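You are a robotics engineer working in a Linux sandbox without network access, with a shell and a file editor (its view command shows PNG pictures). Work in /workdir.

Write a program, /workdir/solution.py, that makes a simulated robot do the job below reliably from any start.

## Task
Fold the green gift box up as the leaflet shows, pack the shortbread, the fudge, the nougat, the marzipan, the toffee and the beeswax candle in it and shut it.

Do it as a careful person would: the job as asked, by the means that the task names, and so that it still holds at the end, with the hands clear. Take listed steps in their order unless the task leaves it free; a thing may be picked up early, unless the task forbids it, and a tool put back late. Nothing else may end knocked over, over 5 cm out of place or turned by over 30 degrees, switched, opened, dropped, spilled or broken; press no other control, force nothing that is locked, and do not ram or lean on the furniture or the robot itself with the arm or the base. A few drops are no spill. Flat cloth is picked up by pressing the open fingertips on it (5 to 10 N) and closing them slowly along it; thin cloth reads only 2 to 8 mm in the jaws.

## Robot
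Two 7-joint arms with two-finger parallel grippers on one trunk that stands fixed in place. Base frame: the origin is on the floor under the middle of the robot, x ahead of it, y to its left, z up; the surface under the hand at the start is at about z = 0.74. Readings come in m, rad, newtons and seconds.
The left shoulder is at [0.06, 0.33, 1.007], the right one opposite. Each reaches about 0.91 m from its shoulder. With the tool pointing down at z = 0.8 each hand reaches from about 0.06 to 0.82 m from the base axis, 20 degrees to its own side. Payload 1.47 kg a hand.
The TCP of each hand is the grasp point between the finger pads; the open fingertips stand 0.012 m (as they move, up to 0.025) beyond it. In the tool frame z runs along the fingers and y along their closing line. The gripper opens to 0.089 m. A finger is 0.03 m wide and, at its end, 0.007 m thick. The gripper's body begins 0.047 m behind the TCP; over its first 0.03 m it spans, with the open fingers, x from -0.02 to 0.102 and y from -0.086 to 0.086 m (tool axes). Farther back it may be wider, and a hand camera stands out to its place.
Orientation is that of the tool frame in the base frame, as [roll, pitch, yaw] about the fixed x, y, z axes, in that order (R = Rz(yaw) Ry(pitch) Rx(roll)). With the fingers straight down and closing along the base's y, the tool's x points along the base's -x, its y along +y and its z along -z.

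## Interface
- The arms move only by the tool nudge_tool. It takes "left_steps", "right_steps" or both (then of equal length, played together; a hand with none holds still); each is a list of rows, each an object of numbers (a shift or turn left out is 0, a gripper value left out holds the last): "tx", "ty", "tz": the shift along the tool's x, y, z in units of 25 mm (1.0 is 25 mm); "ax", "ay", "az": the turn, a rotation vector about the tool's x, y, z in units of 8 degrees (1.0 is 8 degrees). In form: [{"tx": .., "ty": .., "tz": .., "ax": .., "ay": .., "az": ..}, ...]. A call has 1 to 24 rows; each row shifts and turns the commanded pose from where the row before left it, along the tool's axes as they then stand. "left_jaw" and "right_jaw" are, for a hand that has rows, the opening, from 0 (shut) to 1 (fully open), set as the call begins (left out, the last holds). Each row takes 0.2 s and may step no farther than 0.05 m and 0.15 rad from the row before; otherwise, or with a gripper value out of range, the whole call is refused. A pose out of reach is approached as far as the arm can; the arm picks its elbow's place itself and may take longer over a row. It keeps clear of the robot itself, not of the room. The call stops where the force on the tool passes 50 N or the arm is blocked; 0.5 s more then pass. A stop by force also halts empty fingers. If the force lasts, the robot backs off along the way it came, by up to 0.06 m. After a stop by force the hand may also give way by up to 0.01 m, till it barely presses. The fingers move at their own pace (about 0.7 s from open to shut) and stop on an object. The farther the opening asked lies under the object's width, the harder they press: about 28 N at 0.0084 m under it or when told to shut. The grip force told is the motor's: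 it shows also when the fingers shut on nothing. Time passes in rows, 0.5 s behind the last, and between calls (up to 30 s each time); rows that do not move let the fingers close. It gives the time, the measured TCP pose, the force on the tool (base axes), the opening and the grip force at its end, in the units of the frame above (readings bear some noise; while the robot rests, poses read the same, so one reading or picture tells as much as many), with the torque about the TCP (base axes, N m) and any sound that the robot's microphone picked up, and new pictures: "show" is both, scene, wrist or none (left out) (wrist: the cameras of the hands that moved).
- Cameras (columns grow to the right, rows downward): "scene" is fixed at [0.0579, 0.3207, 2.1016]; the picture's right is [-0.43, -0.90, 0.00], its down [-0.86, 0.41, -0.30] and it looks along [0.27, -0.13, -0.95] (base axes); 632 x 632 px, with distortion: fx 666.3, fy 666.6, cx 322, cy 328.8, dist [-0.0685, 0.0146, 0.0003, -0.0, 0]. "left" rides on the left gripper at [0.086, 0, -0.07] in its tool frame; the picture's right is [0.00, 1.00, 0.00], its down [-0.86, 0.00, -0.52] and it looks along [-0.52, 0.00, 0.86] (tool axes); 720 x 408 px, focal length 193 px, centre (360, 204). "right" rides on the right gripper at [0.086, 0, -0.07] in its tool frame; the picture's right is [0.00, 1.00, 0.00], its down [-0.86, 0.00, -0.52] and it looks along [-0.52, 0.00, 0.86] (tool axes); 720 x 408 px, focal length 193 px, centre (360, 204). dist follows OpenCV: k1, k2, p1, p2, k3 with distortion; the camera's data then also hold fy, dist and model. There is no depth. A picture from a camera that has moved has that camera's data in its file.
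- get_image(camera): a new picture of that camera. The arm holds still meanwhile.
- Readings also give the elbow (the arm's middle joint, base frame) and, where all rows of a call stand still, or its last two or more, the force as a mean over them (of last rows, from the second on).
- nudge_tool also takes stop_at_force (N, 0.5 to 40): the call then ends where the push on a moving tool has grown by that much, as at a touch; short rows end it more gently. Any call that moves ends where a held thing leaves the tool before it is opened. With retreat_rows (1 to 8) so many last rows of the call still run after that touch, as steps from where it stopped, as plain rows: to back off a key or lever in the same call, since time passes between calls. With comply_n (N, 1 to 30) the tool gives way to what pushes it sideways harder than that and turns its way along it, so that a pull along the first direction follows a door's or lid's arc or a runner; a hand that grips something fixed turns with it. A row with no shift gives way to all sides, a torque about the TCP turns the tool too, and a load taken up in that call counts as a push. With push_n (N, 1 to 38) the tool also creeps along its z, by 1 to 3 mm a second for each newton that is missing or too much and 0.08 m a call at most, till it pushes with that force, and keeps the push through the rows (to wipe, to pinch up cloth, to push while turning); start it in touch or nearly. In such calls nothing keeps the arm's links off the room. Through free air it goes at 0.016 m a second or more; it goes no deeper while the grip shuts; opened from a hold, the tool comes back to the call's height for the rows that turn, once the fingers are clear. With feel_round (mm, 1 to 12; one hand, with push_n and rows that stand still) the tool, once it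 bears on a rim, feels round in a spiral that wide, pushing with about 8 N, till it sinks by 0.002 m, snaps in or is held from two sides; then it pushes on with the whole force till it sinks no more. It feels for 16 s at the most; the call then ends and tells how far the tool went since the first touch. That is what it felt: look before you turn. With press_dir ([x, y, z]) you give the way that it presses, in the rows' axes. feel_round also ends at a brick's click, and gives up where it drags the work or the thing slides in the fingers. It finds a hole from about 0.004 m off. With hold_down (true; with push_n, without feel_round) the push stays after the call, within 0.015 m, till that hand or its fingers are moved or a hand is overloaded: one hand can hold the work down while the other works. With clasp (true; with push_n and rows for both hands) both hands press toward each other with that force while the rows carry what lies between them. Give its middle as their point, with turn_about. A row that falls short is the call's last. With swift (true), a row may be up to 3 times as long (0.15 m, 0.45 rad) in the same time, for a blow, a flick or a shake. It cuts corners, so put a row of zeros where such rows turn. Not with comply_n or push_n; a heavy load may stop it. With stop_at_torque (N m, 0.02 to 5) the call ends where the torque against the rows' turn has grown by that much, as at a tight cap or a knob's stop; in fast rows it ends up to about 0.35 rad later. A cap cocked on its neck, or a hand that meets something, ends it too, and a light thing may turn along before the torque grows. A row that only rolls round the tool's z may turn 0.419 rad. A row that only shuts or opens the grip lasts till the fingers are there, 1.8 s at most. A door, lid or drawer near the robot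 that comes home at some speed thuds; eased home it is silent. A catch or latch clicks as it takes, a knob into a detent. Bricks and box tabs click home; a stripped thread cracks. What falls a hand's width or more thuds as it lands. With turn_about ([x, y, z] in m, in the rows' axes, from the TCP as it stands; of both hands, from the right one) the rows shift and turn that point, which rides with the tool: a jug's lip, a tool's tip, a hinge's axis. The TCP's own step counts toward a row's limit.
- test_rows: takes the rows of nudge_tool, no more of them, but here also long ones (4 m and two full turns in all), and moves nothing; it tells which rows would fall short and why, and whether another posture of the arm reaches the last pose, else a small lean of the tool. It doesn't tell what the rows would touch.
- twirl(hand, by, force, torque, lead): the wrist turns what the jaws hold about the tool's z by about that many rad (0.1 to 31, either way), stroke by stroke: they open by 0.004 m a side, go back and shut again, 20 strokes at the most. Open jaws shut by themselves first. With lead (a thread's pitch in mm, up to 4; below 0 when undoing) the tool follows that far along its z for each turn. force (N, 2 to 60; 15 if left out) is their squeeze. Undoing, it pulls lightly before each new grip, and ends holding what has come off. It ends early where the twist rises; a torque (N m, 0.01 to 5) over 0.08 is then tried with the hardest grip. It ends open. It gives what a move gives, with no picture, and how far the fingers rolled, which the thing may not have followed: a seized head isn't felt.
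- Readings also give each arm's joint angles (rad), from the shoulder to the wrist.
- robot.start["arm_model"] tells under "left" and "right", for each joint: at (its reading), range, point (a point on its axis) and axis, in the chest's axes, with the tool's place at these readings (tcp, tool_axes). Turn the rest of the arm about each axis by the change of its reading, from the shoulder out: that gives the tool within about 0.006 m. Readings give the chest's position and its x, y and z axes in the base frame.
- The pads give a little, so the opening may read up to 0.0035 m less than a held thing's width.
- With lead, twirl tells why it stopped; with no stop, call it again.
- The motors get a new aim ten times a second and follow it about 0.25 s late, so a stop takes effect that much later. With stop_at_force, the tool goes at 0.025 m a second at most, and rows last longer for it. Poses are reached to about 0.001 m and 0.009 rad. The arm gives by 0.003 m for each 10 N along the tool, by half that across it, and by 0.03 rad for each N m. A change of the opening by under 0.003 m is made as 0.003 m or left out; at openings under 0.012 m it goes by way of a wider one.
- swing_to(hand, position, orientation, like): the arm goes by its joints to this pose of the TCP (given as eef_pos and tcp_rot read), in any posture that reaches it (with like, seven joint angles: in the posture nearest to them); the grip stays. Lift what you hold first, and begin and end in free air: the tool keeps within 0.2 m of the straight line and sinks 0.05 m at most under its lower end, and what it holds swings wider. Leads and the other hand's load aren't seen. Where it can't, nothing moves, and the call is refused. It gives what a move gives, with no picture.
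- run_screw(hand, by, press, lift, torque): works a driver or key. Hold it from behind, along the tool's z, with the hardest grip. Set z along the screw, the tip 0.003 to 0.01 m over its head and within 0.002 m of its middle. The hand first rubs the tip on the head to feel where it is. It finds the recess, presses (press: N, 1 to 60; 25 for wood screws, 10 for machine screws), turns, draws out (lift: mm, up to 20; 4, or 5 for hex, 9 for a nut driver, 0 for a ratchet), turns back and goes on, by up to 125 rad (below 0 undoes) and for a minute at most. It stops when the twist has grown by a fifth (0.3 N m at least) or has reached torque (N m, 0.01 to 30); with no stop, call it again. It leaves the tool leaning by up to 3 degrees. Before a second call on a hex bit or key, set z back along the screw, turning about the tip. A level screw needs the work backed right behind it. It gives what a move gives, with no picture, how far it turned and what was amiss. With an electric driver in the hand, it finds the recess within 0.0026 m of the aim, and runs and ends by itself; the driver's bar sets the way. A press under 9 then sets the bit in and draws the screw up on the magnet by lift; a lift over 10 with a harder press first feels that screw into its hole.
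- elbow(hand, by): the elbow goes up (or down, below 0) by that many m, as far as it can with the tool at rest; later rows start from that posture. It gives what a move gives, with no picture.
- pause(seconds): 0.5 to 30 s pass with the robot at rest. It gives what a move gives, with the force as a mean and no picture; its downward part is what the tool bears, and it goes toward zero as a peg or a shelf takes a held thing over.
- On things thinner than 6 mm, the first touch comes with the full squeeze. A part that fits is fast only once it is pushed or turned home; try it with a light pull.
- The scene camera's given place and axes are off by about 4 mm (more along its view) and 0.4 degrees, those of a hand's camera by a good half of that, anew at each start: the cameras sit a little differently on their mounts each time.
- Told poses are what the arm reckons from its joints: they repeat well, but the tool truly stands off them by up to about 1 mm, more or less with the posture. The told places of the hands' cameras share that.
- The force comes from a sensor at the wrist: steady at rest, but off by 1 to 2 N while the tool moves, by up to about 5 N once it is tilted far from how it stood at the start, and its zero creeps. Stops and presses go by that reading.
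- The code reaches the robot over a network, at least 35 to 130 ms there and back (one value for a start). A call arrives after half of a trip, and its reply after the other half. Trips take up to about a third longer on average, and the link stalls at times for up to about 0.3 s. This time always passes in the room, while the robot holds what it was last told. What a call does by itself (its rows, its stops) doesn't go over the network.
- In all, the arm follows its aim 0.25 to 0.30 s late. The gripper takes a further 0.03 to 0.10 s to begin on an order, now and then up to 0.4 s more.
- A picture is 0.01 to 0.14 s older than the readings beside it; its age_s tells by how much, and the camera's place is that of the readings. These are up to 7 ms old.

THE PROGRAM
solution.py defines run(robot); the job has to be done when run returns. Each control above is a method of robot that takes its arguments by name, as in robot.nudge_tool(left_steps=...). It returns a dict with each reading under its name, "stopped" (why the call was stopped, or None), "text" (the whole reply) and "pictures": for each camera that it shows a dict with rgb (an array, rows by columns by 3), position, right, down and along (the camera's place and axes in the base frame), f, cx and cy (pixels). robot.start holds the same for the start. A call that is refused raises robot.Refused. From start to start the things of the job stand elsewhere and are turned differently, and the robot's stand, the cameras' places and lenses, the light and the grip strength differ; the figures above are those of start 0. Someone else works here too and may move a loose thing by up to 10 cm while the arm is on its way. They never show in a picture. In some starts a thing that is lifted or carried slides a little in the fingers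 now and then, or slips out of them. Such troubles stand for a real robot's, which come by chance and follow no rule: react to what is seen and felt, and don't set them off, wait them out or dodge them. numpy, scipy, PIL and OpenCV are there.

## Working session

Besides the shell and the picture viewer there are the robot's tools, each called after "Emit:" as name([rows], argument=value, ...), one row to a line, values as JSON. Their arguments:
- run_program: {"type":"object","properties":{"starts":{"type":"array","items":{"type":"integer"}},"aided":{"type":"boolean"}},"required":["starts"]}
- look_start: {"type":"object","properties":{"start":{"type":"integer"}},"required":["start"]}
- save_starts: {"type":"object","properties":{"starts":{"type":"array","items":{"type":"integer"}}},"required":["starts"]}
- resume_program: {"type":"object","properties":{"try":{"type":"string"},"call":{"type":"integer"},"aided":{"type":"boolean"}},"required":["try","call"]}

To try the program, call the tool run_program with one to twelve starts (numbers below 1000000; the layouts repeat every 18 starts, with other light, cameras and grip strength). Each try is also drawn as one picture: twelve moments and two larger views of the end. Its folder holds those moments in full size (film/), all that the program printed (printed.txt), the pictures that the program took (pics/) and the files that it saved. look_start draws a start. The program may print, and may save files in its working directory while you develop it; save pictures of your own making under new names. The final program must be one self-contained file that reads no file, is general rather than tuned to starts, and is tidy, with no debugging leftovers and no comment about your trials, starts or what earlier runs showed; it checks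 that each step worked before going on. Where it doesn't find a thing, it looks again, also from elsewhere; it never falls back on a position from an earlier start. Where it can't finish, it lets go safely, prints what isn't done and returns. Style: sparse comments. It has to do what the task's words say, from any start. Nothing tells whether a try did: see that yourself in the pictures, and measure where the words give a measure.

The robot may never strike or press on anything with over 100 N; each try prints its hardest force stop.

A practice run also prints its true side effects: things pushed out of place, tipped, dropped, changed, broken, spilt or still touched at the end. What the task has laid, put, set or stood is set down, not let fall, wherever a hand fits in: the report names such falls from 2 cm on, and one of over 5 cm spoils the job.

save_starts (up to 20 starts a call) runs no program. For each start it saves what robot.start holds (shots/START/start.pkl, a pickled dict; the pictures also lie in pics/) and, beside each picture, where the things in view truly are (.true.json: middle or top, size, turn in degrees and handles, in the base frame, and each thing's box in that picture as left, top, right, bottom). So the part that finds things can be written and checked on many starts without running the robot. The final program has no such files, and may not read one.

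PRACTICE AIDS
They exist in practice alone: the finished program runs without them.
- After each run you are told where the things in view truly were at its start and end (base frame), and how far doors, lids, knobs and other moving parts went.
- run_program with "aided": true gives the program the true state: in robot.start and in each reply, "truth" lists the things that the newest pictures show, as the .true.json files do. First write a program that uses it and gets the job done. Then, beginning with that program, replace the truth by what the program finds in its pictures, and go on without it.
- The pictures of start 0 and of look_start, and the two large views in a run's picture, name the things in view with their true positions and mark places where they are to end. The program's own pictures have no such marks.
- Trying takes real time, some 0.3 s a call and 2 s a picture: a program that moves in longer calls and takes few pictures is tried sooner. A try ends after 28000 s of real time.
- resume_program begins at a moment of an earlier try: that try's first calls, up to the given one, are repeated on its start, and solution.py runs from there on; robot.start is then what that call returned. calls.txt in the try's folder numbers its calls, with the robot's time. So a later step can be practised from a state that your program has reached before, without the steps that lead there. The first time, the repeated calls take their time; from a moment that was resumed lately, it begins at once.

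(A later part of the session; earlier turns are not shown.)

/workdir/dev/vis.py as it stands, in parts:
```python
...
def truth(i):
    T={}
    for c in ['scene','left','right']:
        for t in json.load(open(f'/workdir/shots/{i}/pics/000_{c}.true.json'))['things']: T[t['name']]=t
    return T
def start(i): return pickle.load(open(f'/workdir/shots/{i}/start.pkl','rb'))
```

```bash
cd /workdir && ls -la . dev runs && cat dev/lib1.py && cat dev/kin.py && cat dev/e8.py
```

```text
.:
total 40
drwxr-xr-x  7 agent agent 4096 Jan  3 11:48 .
drwxr-xr-x 22 root  root  4096 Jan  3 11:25 ..
drwxr-xr-x  2 agent agent 4096 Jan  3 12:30 dev
drwxr-xr-x  2 agent agent 4096 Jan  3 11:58 pics
drwxr-xr-x 14 agent agent 4096 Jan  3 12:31 runs
drwxr-xr-x 20 agent agent 4096 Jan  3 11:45 shots
-rw-r--r--  1 agent agent 8649 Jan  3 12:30 solution.py
drwxr-xr-x  3 agent agent 4096 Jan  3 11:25 start0

dev:
total 72
drwxr-xr-x 2 agent agent 4096 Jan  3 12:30 .
drwxr-xr-x 7 agent agent 4096 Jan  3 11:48 ..
-rw-r--r-- 1 agent agent 1964 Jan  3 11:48 e1.py
-rw-r--r-- 1 agent agent 2381 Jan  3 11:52 e2.py
-rw-r--r-- 1 agent agent 1269 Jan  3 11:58 e3.py
-rw-r--r-- 1 agent agent 1339 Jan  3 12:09 e4.py
-rw-r--r-- 1 agent agent  903 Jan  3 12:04 e5.py
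-rw-r--r-- 1 agent agent 2378 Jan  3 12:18 e6.py
-rw-r--r-- 1 agent agent 2194 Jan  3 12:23 e7.py
-rw-r--r-- 1 agent agent 2513 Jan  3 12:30 e8.py
-rw-r--r-- 1 agent agent 1257 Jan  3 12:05 kin.py
-rw-r--r-- 1 agent agent 4357 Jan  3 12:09 lib0.py
-rw-r--r-- 1 agent agent 4879 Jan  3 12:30 lib1.py
-rw-r--r-- 1 agent agent  945 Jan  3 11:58 mont.py
-rw-r--r-- 1 agent agent  525 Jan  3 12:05 t1.py
-rw-r--r-- 1 agent agent 1091 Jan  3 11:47 vis.py

runs:
total 56
drwxr-xr-x 14 agent agent 4096 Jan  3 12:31 .
drwxr-xr-x  7 agent agent 4096 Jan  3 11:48 ..
drwxr-xr-x  3 agent agent 4096 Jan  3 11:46 002_start16
drwxr-xr-x  4 agent agent 4096 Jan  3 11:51 003_start14
drwxr-xr-x  4 agent agent 4096 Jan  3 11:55 004_start16
drwxr-xr-x  4 agent agent 4096 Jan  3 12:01 005_start16
drwxr-xr-x  4 agent agent 4096 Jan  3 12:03 006_start16
drwxr-xr-x  4 agent agent 4096 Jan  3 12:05 007_start16
drwxr-xr-x  4 agent agent 4096 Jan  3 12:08 008_start17
drwxr-xr-x  4 agent agent 4096 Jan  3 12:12 009_start17
drwxr-xr-x  4 agent agent 4096 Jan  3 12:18 010_start17
drwxr-xr-x  4 agent agent 4096 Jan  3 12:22 011_start17
drwxr-xr-x  4 agent agent 4096 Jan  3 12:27 012_start17
drwxr-xr-x  4 agent agent 4096 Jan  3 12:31 013_start17
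import numpy as np, cv2, time, pickle
from scipy.spatial.transform import Rotation as Rot
np.set_printoptions(precision=4,suppress=True,linewidth=200)
D=np.radians
def V(*a): return np.array(a,float)
def rot(axis,a): return Rot.from_rotvec(np.asarray(axis,float)/np.linalg.norm(axis)*D(a)).as_matrix()
def rx(a): return rot((1,0,0),a)
def ry(a): return rot((0,1,0),a)
def rz(a): return rot((0,0,1),a)
DOWN=np.diag([-1.,1,-1])
def ori(cam,lean=0,to=0):
    return rot((-np.sin(D(to)),np.cos(D(to)),0),lean)@rz(cam-180)@DOWN
def tip_ext(w): return 0.0591+0.055*np.cos(np.arcsin((w/2-0.009)/0.055))+0.061-0.150
WMAX=0.0888
LOG=[]
class Rig:
    def __init__(s,robot):
        s.r=robot; s.last=robot.start; s.T={}; s.ang={}; s.note(robot.start)
        s.cmd={h:s.pose(h) for h in('left','right')}
        s.arm={h:Arm(START or robot.start,h) for h in('left','right')}
        s.w={h:s.last[h+'_gripper_width'] for h in s.cmd}
    def note(s,o):
        s.last=o
        for t in o.get('truth',[]) or []:
            s.T[t['name']]=t
            if t['name'].startswith('green gift box ') and 'now' in t: s.ang[t['name'][15:]]=t['now']
    def box(s):
        b=s.T['green gift box']; s.c=V(*b['centre'][:2],0.74); s.B=rz(b['yaw']); return b['centre'],b['yaw'],b['tilt']
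    def pose(s,h): return np.array(s.last[h+'_eef_pos']),Rot.from_euler('xyz',s.last[h+'_tcp_rot']).as_matrix()
    def F(s,h): return s.B.T@np.array(s.last[h+'_ft_force'])
    def angles(s):
        return {''.join(w[0] for w in t['name'][15:].split()):t['now'] for t in s.last.get('truth',[]) if t['name'].startswith('green gift box ') and 'now' in t and abs(t['now'])>0.5}
    def P(s,p,R,loc=(0,0,0)):
        R=s.B@R; return s.c+s.B@np.asarray(p,float)-R@np.asarray(loc,float),R
    def at(s,h,loc=(0,0,0)):
        p,R=s.pose(h); return s.B.T@(p+R@np.asarray(loc,float)-s.c)
    def go(s,paths,step=0.03,ang=0.14,jaw={},**kw):
        seq={h:[s.cmd[h]] for h in paths}
        n=max(len(p) for p in paths.values())
        for i in range(n):
            m=1
            for h,P in paths.items():
                a=seq[h][-1]; b=P[min(i,len(P)-1)]
                m=max(m,int(np.ceil(np.linalg.norm(b[0]-a[0])/step-1e-6)),int(np.ceil(Rot.from_matrix(a[1].T@b[1]).magnitude()/ang-1e-6)))
            for h,P in paths.items():
                a=seq[h][-1]; b=P[min(i,len(P)-1)]; rv=Rot.from_matrix(a[1].T@b[1]).as_rotvec()
                for k in range(1,m+1): seq[h].append((a[0]+(b[0]-a[0])*k/m,a[1]@Rot.from_rotvec(rv*k/m).as_matrix()))
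        N=len(next(iter(seq.values())))-1
        show=kw.pop('show',None)
        for i0 in range(0,N,24):
            args=dict(kw)
            for h,S in seq.items():
                rows=[]
                for i in range(i0,min(N,i0+24)):
                    a,b=S[i],S[i+1]; t=a[1].T@(b[0]-a[0])/0.025; r=Rot.from_matrix(a[1].T@b[1]).as_rotvec()/D(8)
                    rows.append(dict(zip(('tx','ty','tz','ax','ay','az'),map(float,np.r_[t,r]))))
                args[h+'_steps']=rows
                if h in jaw: args[h+'_jaw']=float(np.clip(jaw[h]/WMAX,0,1)); s.w[h]=jaw[h]
            if show and i0+24>=N: args['show']=show
            o=s.r.nudge_tool(**args); s.note(o); s.msg(o)
            for h,S in seq.items(): s.cmd[h]=S[min(N,i0+24)]
            if o['stopped'] or 'push_n' in kw:
                for h in seq: s.sync(h)
                if o['stopped']: print('  stopped:',o['stopped'][:110]); break
            LOG.append(({k:v for k,v in o.items() if k not in('pictures','text')},dict(s.cmd)))
        return o
    def sync(s,h): s.cmd[h]=s.pose(h)
    def rep(s,h,tag='',loc=(0,0,0)):
        print(f"{tag} t={s.last['clock']} {h[0]} p={np.round(s.at(h,loc)*1000,1)} e={np.round(s.B.T@(s.pose(h)[0]-s.cmd[h][0])*1000,1)} F={np.round(s.F(h),1)}",s.angles())
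    def shot(s,c='scene'):
        o=s.r.get_image(camera=c); s.note(dict(s.last,truth=o.get('truth',[]),pictures=o['pictures'])); return o['pictures'][c]
    def msg(s,o):
        for l in o['text'].split('\n'):
            if not l.startswith(('clock','left_','right_','chest','stopped in','left joints','right joints')) and l.strip(): print('   |',l[:200])
    def swing(s,h,pose,j3=0.0,jaw=None):
        p,R=pose; A=s.arm[h]
        for j7 in (-2.5,-1,0.5,2):
            q,e=A.ik(p,R,[0.3,0.5,j3,1.5,0,1,j7],j3)
            q[[0,2,4,6]]=(q[[0,2,4,6]]+np.pi)%(2*np.pi)-np.pi
            if e<1e-3 and np.all(q>A.lim[:,0]) and np.all(q<A.lim[:,1]): break
        else: print('no ik',h,q,e)
        o=s.r.swing_to(hand=h,position=[float(x) for x in p],orientation=[float(x) for x in Rot.from_matrix(R).as_euler('xyz')],like=[float(x) for x in q]); s.note(o); s.msg(o); s.cmd[h]=(p,R); print('swung',h,s.last['clock'],s.last[h+'_joint angles'])
    def shift(s,h,d): return (s.cmd[h][0]+s.B@np.asarray(d,float),s.cmd[h][1])
START=None
def dump(): pickle.dump(LOG,open('log.pkl','wb'))
class Arm:
    def __init__(s,start,h):
        m=start['arm_model'][h]; s.h=h
        C=np.array(start['chest axes']).T; o=np.array(start['chest position'])
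        s.q0=np.array(m['at']); s.lim=np.array(m['range'])
        s.pt=np.array(m['point'])@C.T+o; s.ax=np.array(m['axis'])@C.T; s.ax/=np.linalg.norm(s.ax,axis=1)[:,None]
        s.p0=C@np.array(m['tcp'])+o; s.R0=Rot.from_matrix(C@np.array(m['tool_axes']).T).as_matrix()
    def fk(s,q):
        R=np.eye(3); t=np.zeros(3); P=[];A=[]
        Ri=Rot.from_rotvec(s.ax*(q-s.q0)[:,None]).as_matrix()
        for i in range(7):
            P.append(R@s.pt[i]+t); A.append(R@s.ax[i])
            t=t+R@(s.pt[i]-Ri[i]@s.pt[i]); R=R@Ri[i]
        return R@s.p0+t,R@s.R0,np.array(P),np.array(A)
    def ik(s,p,R,q,lock3=None,n=60):
        q=np.array(q,float)
        for _ in range(n):
            a,Ra,P,A=s.fk(q)
            e=np.r_[p-a,0.3*Rot.from_matrix(R@Ra.T).as_rotvec()]
            J=np.vstack([np.cross(A,a-P).T,0.3*A.T])
            if lock3 is not None: J=np.vstack([J,0.3*np.eye(7)[2]]); e=np.r_[e,0.3*(lock3-q[2])]
            if np.linalg.norm(e)<1e-5: break
            d=J.T@np.linalg.solve(J@J.T+1e-4*np.eye(len(e)),e); q+=d*min(1,0.4/np.abs(d).max())
        return q,np.linalg.norm(e)
def hold(g,h,p,R,lat):
    loc=(0,0,0.025)
    g.go({h:[g.P(p+V(0,0,0.009),R,loc)]},step=0.045,jaw={h:0})
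    g.go({h:[g.P(p+V(*lat,-0.009),R,loc)]},step=0.004); g.rep(h,'hold',loc)
def side(g,h,sg,R0,v):
    # sg=-1 near side, +1 far side
    R=rot((0,1,0),3*sg)@R0
    sy=np.sign((R[:,1]@V(sg,0,0)))
    pad=lambda w: V(0,sy*w/2,tip_ext(w))
    loc=pad(WMAX); H=0.0965; L=0.049
    g.go({h:[g.P(V(sg*(H+L+0.004),v,0.004),R,loc)]},step=0.045,jaw={h:WMAX}); F0=g.F(h)
    p=V(sg*(H+L+0.004),v,-0.0007); g.go({h:[g.P(p,R,loc)]},step=0.003); g.rep(h,'floor',loc)
    N=13
    for k in range(8):
        F=g.F(h)-F0
        p=p+V(-sg*(0.006 if k==0 else np.clip((N-sg*F[0])*0.00035,0.001,0.003)),0,0.0003*(k>0)*np.clip(F[2]-1.5,-1,3)); g.go({h:[g.P(p,R,loc)]},step=0.003); g.rep(h,'in',loc)
        if sg*(g.F(h)-F0)[0]>N-1.5: break
    p0=p.copy()
    def arc(a): return p0+V(-sg*L*(1-np.cos(D(a))),0,L*np.sin(D(a))+0.006*a/45)
    for a0,a1 in ((0,15),(15,30),(30,42),(42,55)):
        g.go({h:[g.P(arc(a)-V(0,0,0.008*a/45),R,loc) for a in np.linspace(a0,a1,5)[1:]]},show='wrist'); g.rep(h,f'a{a1}',loc)
    g.go({h:[g.P(arc(a)-V(0,0,0.008*a/45)+V(sg*0.006*(55-a)/30,0,0),R,loc) for a in (50,42,34,26)]+[g.P(V(sg*(H+L+0.006),v,0.016),R,loc)]},step=0.006,show='wrist'); g.rep(h,'rel',loc)
    w=0.045; loc=pad(w); R=R0
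    g.go({h:[g.P(V(sg*(H+L+0.028),v,0.016),R,loc),g.P(V(sg*(H+L+0.006),v,0.012),R,loc)]},jaw={h:w},step=0.005)
    z=0.03
    def push(a): return V(sg*(H+0.0015/np.sin(D(a))+(z-0.0015)/np.tan(D(a))),v,z) if a>=90 else V(sg*(H+L*np.cos(D(a))+0.001),v,np.clip(L*np.sin(D(a))-0.012,0.01,z))
    g.go({h:[g.P(push(a),R,loc) for a in (30,40,50,60,75,90)]},step=0.006,show='wrist'); g.rep(h,'90',loc)
    return push,R,loc
def run(robot):
    g=Rig(robot); g.box()
    Rl=ori(90,20,90); Rr=ori(270)
    g.swing('right',g.P(V(-0.105,-0.02,0.08),Rr))
    g.swing('left',g.P(V(0.06,0.0,0.07),Rl,(0,0,0.025)))
    hold(g,'left',V(0.06,0.0,0.003),Rl,(-0.009,0))
    h='right'
    push,R,loc=side(g,h,-1,Rr,-0.02)
    g.go({h:[g.P(push(50),R,loc)]},step=0.008,show='wrist'); g.rep(h,'rel',loc)
    for a in (105,115,125):
        g.go({h:[g.P(push(a),R,loc)]},step=0.008,show='wrist'); g.rep(h,f'to {a}',loc)
        for b in (100,90):
            g.go({h:[g.P(push(b),R,loc)]},step=0.008,show='wrist'); g.rep(h,f'  back {b}',loc)
        g.go({h:[g.P(push(60),R,loc)]},step=0.008,show='wrist'); g.rep(h,'rel',loc)
    g.note(robot.pause(seconds=10)); g.shot(h); g.rep(h,'later',loc); print(g.box()); dump()
```

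View /workdir/start0/pics/000_scene.png

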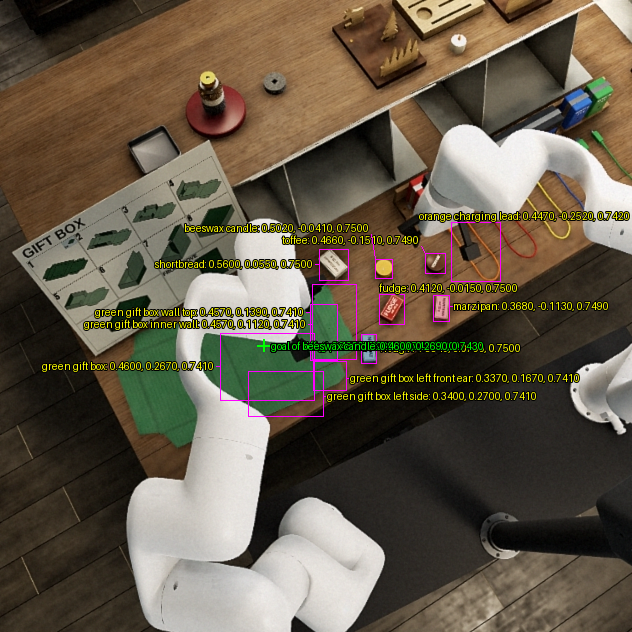

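```bash
cd /workdir && ls pics runs/012_start17 runs/012_start17/pics | head -80; cat runs/012_start17/printed.txt | head -70; cat dev/e7.py; cat dev/vis.py dev/mont.py
```

```text
pics:
leaf.png
leaf2.png
m.png
m0.png
m1.png
m2.png
o.png

runs/012_start17:
calls.txt
film
film.png
pics
printed.txt
solution.py

runs/012_start17/pics:
000_left.json
000_left.png
000_right.json
000_right.png
000_scene.json
000_scene.png
006_left.json
006_left.png
016_right.json
016_right.png
018_right.json
018_right.png
019_right.json
019_right.png
020_right.json
020_right.png
021_right.json
021_right.png
022_right.json
022_right.png
023_right.json
023_right.png
024_right.json
024_right.png
026_right.json
026_right.png
027_right.json
027_right.png
028_right.json
028_right.png
029_right.json
029_right.png
030_right.json
030_right.png
031_right.json
031_right.png
033_right.json
033_right.png
034_right.json
034_right.png
035_right.json
035_right.png
036_right.json
036_right.png
swing right [ 1.1599  0.5207 -0.      1.8298 -0.068   0.7697  2.7441] 1.497183612982426e-07
swung t=6.7 right p=[0.2954 0.1904 0.8045] err=[-0.   0.1 -0. ] F=[ 0.  -0.1  0.1] w=0.0888
   q right [1.183, 0.522, -0.024, 1.829, -0.054, 0.77, 2.733]
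swing left [0.0429 0.0207 0.     2.4766 0.5606 0.6962 1.2047] 1.0123388801328354e-07
swung t=11.9 left p=[0.459  0.2598 0.8302] err=[ 0.   0.2 -0.3] F=[ 0.4  0.5 -0.5] w=0.0888
   q left [0.394, 0.021, -0.351, 2.48, 0.576, 0.695, 1.194]
hold t=15.3 left p=[0.4579 0.2597 0.7701] err=[ 9.9  0.1 15.6] F=[ 3.3 -0.4 27.3] w=0.0
[0.4, 0.229, 0.741]
== pad 3deg 13N
   floor [-148.9  -35.3    0.3] [-0.  -0.6  1.9] {}
   edge [-143.1  -34.8   -0.6] [-12.9  -2.1   1.7] {}
   0 [-142.5  -35.3    1.2] [-12.4  -1.6  -0.4] {'left side': 2.0}
   1 [-142.   -35.8    4. ] [-12.   -2.3  -0.4] {'left side': 5.2}
   2 [-141.4  -35.8    6.7] [-12.5  -2.8  -0.7] {'left side': 8.3}
   3 [-140.6  -35.7    9.7] [-12.7  -2.9  -1. ] {'left side': 12.4}
   4 [-139.6  -35.8   12.9] [-12.3  -3.1  -1. ] {'left side': 16.2}
   5 [-138.5  -35.8   15.5] [-12.3  -2.3  -0.3] {'left side': 19.5}
   6 [-136.7  -36.    19.6] [-11.1  -2.    0.1] {'left side': 24.7}
   7 [-135.1  -35.6   23.2] [-9.3 -2.4  0.2] {'left side': 29.3}
   8 [-133.1  -35.9   26.6] [-8.2 -1.6  0.2] {'left side': 33.7}
   9 [-125.4  -35.3   32.2] [ 0.1 -0.2  0.1] {'left side': 11.2}
   10 [-121.9  -34.8   35.1] [ 0.   0.  -0.1] {'left side': 11.2}
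   11 [-117.1  -34.8   38.7] [-0.3 -0.1 -0.1] {'left side': 11.2}
   12 [-111.1  -35.5   40.7] [-0.1 -0.1  0. ] {'left side': 11.2}
   13 [-105.2  -35.8   44.3] [-0.2  0.1  0. ] {'left side': 11.2}
   14 [-100.1  -35.2   46.3] [-0.2  0.   0.1] {'left side': 11.2}
   15 [-99.7 -34.8  49.9] [-0.2 -0.2 -0.1] {'left side': 11.2}
   16 [-97.8 -35.2  53. ] [-0.2 -0.1 -0.1] {'left side': 11.2}
  rel {'left side': 11.2} [0.402, 0.228, 0.741] [ 5.1  0.1 26.1]
def run(robot):
    g=Rig(robot); t0=time.time()
    b=g.T['green gift box']; c=np.array(b['centre']); c[2]=0.74; B=rz(b['yaw'])
    W=lambda u,v,z: c+B@np.array([u,v,z])
    Rl=B@rx(-20)@rz(-90)@DOWN
    tipL=W(0.06,0.02,0.003+0.004)
    Rr=B@ry(-3)@rz(90)@DOWN
    w=0.0887
    off=Rr@np.array([0,w/2,tip_ext(w)])
    tip=W(-0.1455-0.004,-0.035,0.0)
    g.swing('right',tip-off+[0,0,0.05],Rr)
    g.swing('left',tipL-Rl[:,2]*0.025+[0,0,0.06],Rl)
    pl=tipL-Rl[:,2]*0.025
    o=g.go({'left':[(pl+[0,0,0.001],Rl)],'right':[(tip-off+[0,0,0.005],Rr)]},step=0.045,jaw={'left':0,'right':1})
    o=g.go({'left':[(pl-[0.011,0,0.016],Rl)]},step=0.004,show='wrist'); g.rep('left','hold'); print(g.T['green gift box']['centre'])
    h='right'
    def trial(tag,R,loc,w,N):
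        print('==',tag)
        b=g.T['green gift box']; c=np.array(b['centre']); c[2]=0.74
        off=R@np.array(loc); tip=c+B@np.array([-0.1455-0.003,-0.035,0.0])
        def rep(t): print('  ',t,np.round(B.T@(g.pose(h)[0]+off-c)*1000,1),np.round(B.T@(g.F(h)-F0),1),g.angles())
        g.go({h:[(tip-off+[0,0,0.012]-B[:,0]*0.01,R),(tip-off+[0,0,0.002],R)]},step=0.01,jaw={h:w})
        p=tip-off+[0,0,-0.0007]; F0=g.F(h)
        g.go({h:[(p,R)]}); rep('floor')
        for k in range(10):
            p=p+B[:,0]*(0.006 if k==0 else 0.002)+[0,0,0.0005*(k>0)]; g.go({h:[(p,R)]}); F=B.T@(g.F(h)-F0)
            if -F[0]>N-1: break
        rep('edge')
        L=0.049; zf=(g.pose(h)[0]+off-c)[2]
        for k in range(17):
            z=(g.pose(h)[0]+off-c)[2]-zf; a=np.arcsin(np.clip(z/L,0,0.95)); dz=0.003
            a2=np.arcsin(np.clip((z+dz)/L,0,0.95)); F=B.T@(g.F(h)-F0)
            Nk=N if z<0.016 else 6
            p=p+B@np.array([L*(np.cos(a)-np.cos(a2))+np.clip((Nk+F[0])*0.0003,-0.001,0.001),0,dz])
            g.go({h:[(p,R)]},show='wrist'); rep(k)
            if z>0.004 and g.angles().get('left side',0)<2: break
        g.go({h:[(g.cmd[h][0]-B[:,0]*0.03-[0,0,0.015*(k==16)],R)]},step=0.004,show='wrist'); print('  rel',g.angles(),g.T['green gift box']['centre'],g.F('left'))
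        return g.angles().get('left side',0)>6
    e=tip_ext(w)
    if trial('pad 3deg 13N',B@ry(-3)@rz(90)@DOWN,[0,w/2,e],1,13): return
import numpy as np, cv2, pickle, json
def project(cam,P):
    d=np.asarray(P,float)-np.asarray(cam['position'])
    x=d@np.asarray(cam['right']); y=d@np.asarray(cam['down']); z=d@np.asarray(cam['along'])
    x=x/z;y=y/z
    if cam.get('dist') is not None:
        k1,k2,p1,p2,k3=cam['dist']; r2=x*x+y*y; s=1+k1*r2+k2*r2**2+k3*r2**3
        x,y=x*s+2*p1*x*y+p2*(r2+2*x*x), y*s+p1*(r2+2*y*y)+2*p2*x*y
    return np.stack([cam['cx']+cam['f']*x,cam['cy']+cam.get('fy',cam['f'])*y],-1)
def ortho(cam,c,yaw,xr,yr,res,z):
    xs=np.arange(xr[0],xr[1],res); ys=np.arange(yr[0],yr[1],res)
    Y,X=np.meshgrid(ys[::-1],xs[::-1])
    P=np.stack([c[0]+X*np.cos(yaw)-Y*np.sin(yaw),c[1]+X*np.sin(yaw)+Y*np.cos(yaw),np.full_like(X,z)],-1)
    uv=project(cam,P).astype(np.float32)
    return cv2.remap(cam['rgb'],uv[...,0],uv[...,1],cv2.INTER_CUBIC)
def truth(i):
    T={}
    for c in ['scene','left','right']:
        for t in json.load(open(f'/workdir/shots/{i}/pics/000_{c}.true.json'))['things']: T[t['name']]=t
    return T
def start(i): return pickle.load(open(f'/workdir/shots/{i}/start.pkl','rb'))
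import sys,glob
from PIL import Image, ImageDraw
def mont(files,out,cols=2,scale=1.0,crop=None):
    ims=[Image.open(f).convert('RGB') for f in files]
    if crop: ims=[i.crop(crop) for i in ims]
    ims=[i.resize((int(i.width*scale),int(i.height*scale)),Image.LANCZOS) for i in ims]
    w=max(i.width for i in ims); h=max(i.height for i in ims)
    W=Image.new('RGB',(w*cols,h*((len(ims)+cols-1)//cols)))
    for k,(i,f) in enumerate(zip(ims,files)):
        ImageDraw.Draw(i).text((3,3),f.split('/')[-1],fill=(255,255,0)); W.paste(i,((k%cols)*w,(k//cols)*h))
    W.save(out)
if __name__=='__main__':
    import argparse; a=argparse.ArgumentParser(); a.add_argument('f',nargs='+'); a.add_argument('-c',type=int,default=2); a.add_argument('-s',type=float,default=1); a.add_argument('-k',default=None); a.add_argument('-o',default='/workdir/pics/m.png'); a=a.parse_args()
    mont(a.f,a.o,a.c,a.s,tuple(map(int,a.k.split(','))) if a.k else None)
```

View /workdir/start0/pics/000_left.png

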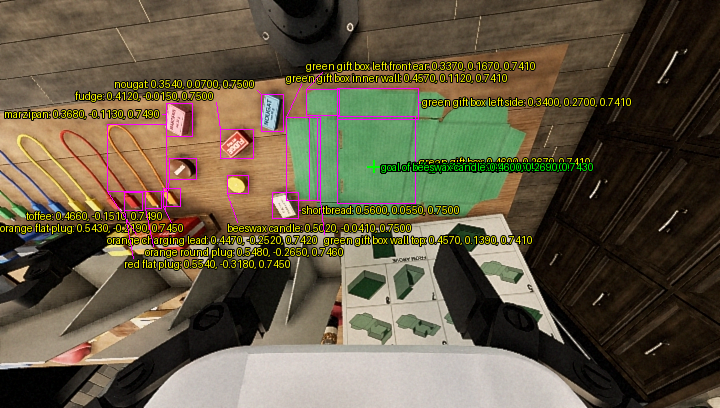

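View /workdir/runs/012_start17/film.png

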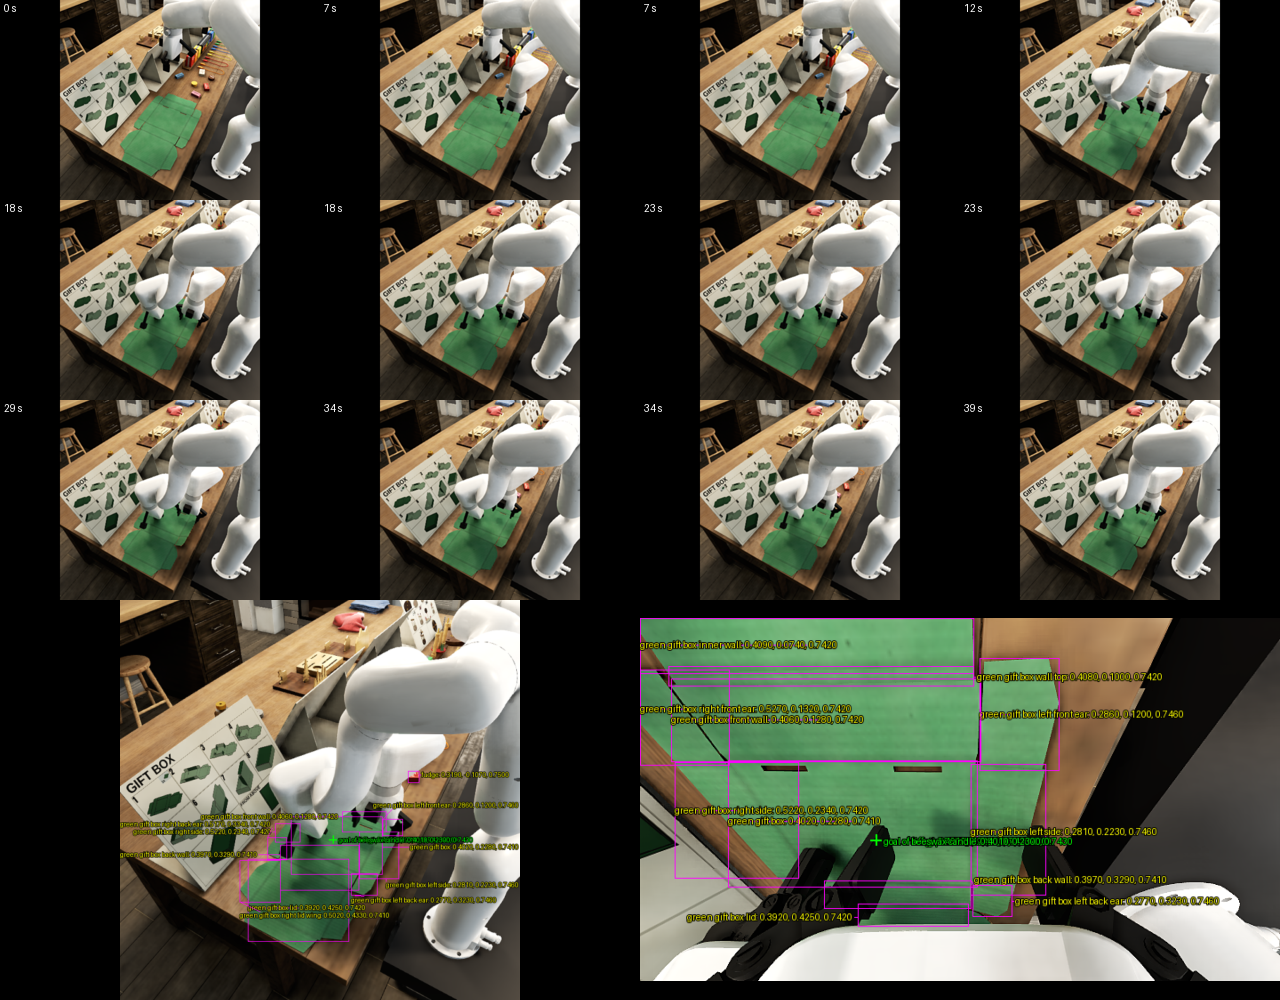

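View /workdir/pics/leaf2.png

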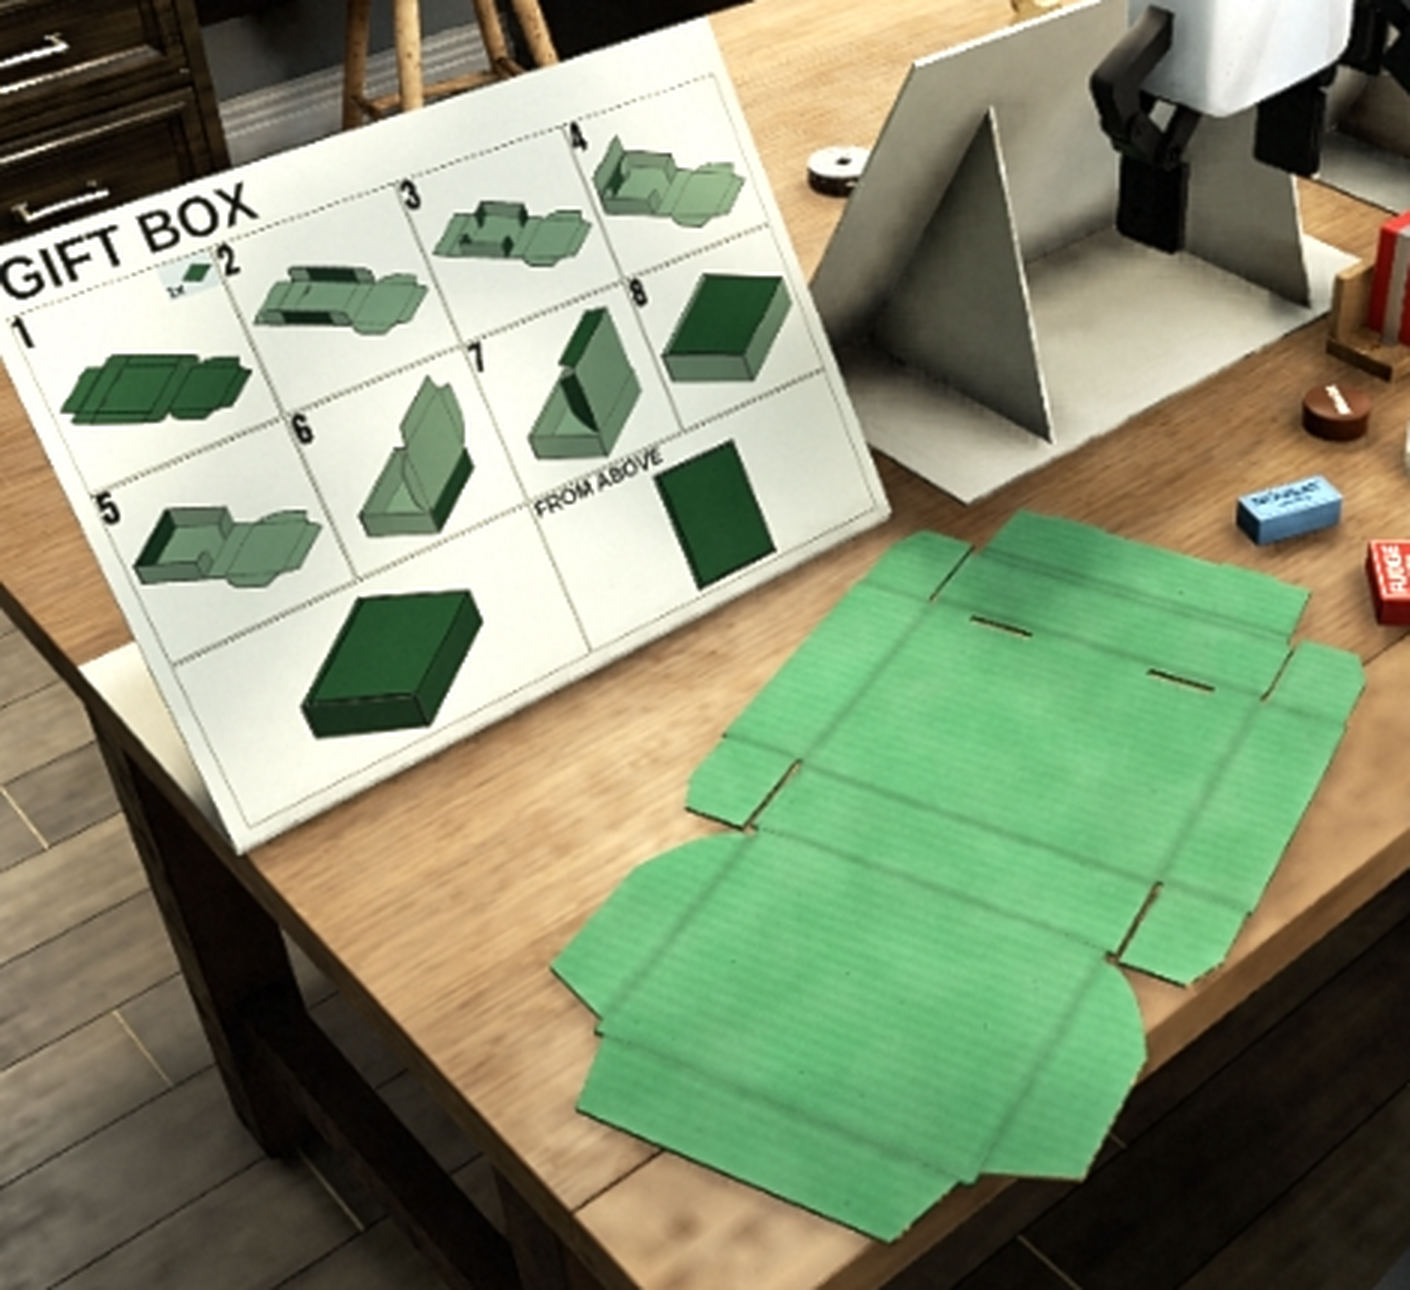

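```bash
cd /workdir && python3 -c "
import sys; sys.path.insert(0,'dev')
from vis import *
for i in range(18):
    T=truth(i); b=T['green gift box']; s=start(i)
    print(i,b['centre'],b['yaw'],'L',np.round(s['left_eef_pos'],2),'R',np.round(s['right_eef_pos'],2))
T=truth(17)
for k,t in T.items(): print(k,{a:b for a,b in t.items() if a not in('name','box')})
"
```

```text
0 [0.46, 0.267, 0.741] -1.0 L [0.4  0.24 1.08] R [ 0.45 -0.1   1.  ]
1 [0.505, 0.124, 0.741] -3.0 L [0.44 0.14 1.06] R [ 0.46 -0.24  1.02]
2 [0.363, 0.218, 0.741] 9.0 L [0.44 0.15 1.02] R [ 0.43 -0.16  1.02]
3 [0.421, 0.12, 0.741] 6.0 L [0.38 0.1  1.06] R [ 0.43 -0.23  1.01]
4 [0.393, 0.248, 0.741] -6.0 L [0.42 0.18 1.04] R [ 0.44 -0.13  1.05]
5 [0.581, 0.22, 0.741] 29.0 L [0.45 0.24 1.01] R [ 0.56 -0.24  1.  ]
6 [0.477, 0.224, 0.741] 16.0 L [0.43 0.16 1.05] R [ 0.56 -0.19  0.98]
7 [0.354, 0.166, 0.741] -2.0 L [0.44 0.14 1.05] R [ 0.4  -0.23  1.07]
8 [0.426, 0.052, 0.741] 3.0 L [0.51 0.02 1.04] R [ 0.44 -0.34  1.  ]
9 [0.57, 0.235, 0.741] 6.0 L [0.44 0.14 1.05] R [ 0.45 -0.25  1.04]
10 [0.367, 0.178, 0.741] -4.0 L [0.45 0.13 1.03] R [ 0.38 -0.26  1.06]
11 [0.569, 0.21, 0.741] 34.0 L [0.5  0.19 0.98] R [ 0.51 -0.29  0.99]
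12 [0.497, 0.208, 0.741] -12.0 L [0.44 0.13 1.01] R [ 0.49 -0.28  1.  ]
13 [0.426, 0.218, 0.741] 33.0 L [0.42 0.19 1.02] R [ 0.49 -0.23  0.97]
14 [0.477, 0.208, 0.741] -7.0 L [0.47 0.25 1.02] R [ 0.42 -0.2   1.01]
15 [0.452, 0.079, 0.741] -24.0 L [0.46 0.05 1.02] R [ 0.42 -0.33  1.03]
16 [0.551, 0.208, 0.741] 0.0 L [0.58 0.22 0.98] R [ 0.47 -0.25  1.01]
17 [0.4, 0.229, 0.741] 2.0 L [0.44 0.14 1.02] R [ 0.41 -0.22  1.06]
green gift box {'centre': [0.4, 0.229, 0.741], 'size': [0.193, 0.153, 0.003], 'yaw': 2.0, 'tilt': 0, 'foot_top_z': [0.74, 0.743]}
shortbread {'centre': [0.398, -0.234, 0.75], 'size': [0.058, 0.036, 0.02], 'yaw': 108.0, 'tilt': 0, 'foot_top_z': [0.74, 0.76]}
green gift box inside {'top': [0.4, 0.23, 0.743], 'size': [0.166, 0.116], 'yaw': 2.0}
fudge {'centre': [0.319, -0.107, 0.75], 'size': [0.056, 0.03, 0.02], 'yaw': -61.0, 'tilt': 0, 'foot_top_z': [0.74, 0.76]}
nougat {'centre': [0.514, -0.124, 0.75], 'size': [0.058, 0.026, 0.02], 'yaw': 62.0, 'tilt': 0, 'foot_top_z': [0.74, 0.76]}
marzipan {'centre': [0.348, -0.012, 0.749], 'size': [0.052, 0.028, 0.019], 'yaw': 172.0, 'tilt': 0, 'foot_top_z': [0.74, 0.759]}
toffee {'centre': [0.322, -0.212, 0.749], 'size': [0.043, 0.043, 0.019], 'yaw': 161.0, 'tilt': 0, 'foot_top_z': [0.74, 0.759]}
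beeswax candle {'centre': [0.395, -0.095, 0.75], 'size': [0.038, 0.038, 0.021], 'yaw': 140.0, 'tilt': 0, 'foot_top_z': [0.74, 0.761]}
green gift box front wall {'centre': [0.404, 0.128, 0.741], 'moves': 'turns', 'axis': [-1.0, -0.04, 0.0], 'pivot': [0.403, 0.152, 0.741], 'now': -0.0, 'shut_open': [90.0, 0.0]}
green gift box wall top {'centre': [0.405, 0.101, 0.741], 'moves': 'turns', 'axis': [-1.0, -0.04, 0.0], 'pivot': [0.405, 0.104, 0.741], 'now': -0.0, 'shut_open': [90.0, 0.0]}
green gift box inner wall {'centre': [0.406, 0.074, 0.741], 'handles': [[0.407, 0.058, 0.741]], 'moves': 'turns', 'axis': [-1.0, -0.04, 0.0], 'pivot': [0.405, 0.097, 0.741], 'now': -0.0, 'shut_open': [90.0, 0.0]}
green gift box right front ear {'centre': [0.525, 0.131, 0.741], 'handles': [[0.521, 0.108, 0.741]], 'moves': 'turns', 'axis': [-1.0, -0.04, 0.0], 'pivot': [0.524, 0.16, 0.741], 'now': -0.0, 'shut_open': [90.0, 0.0]}
green gift box right side {'centre': [0.521, 0.233, 0.741], 'moves': 'turns', 'axis': [0.04, -1.0, 0.0], 'pivot': [0.497, 0.232, 0.741], 'now': 0.0, 'shut_open': [90.0, 0.0]}
green gift box left front ear {'centre': [0.284, 0.122, 0.741], 'handles': [[0.294, 0.099, 0.741]], 'moves': 'turns', 'axis': [-1.0, -0.04, 0.0], 'pivot': [0.282, 0.151, 0.741], 'now': -0.0, 'shut_open': [90.0, 0.0]}
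orange flat plug {'centre': [0.433, -0.292, 0.745], 'size': [0.017, 0.011, 0.048], 'yaw': -89.0, 'tilt': 90, 'foot_top_z': [0.74, 0.751]}
green gift box left side {'centre': [0.28, 0.224, 0.741], 'moves': 'turns', 'axis': [-0.04, 1.0, 0.0], 'pivot': [0.304, 0.225, 0.741], 'now': -0.0, 'shut_open': [90.0, 0.0]}
```

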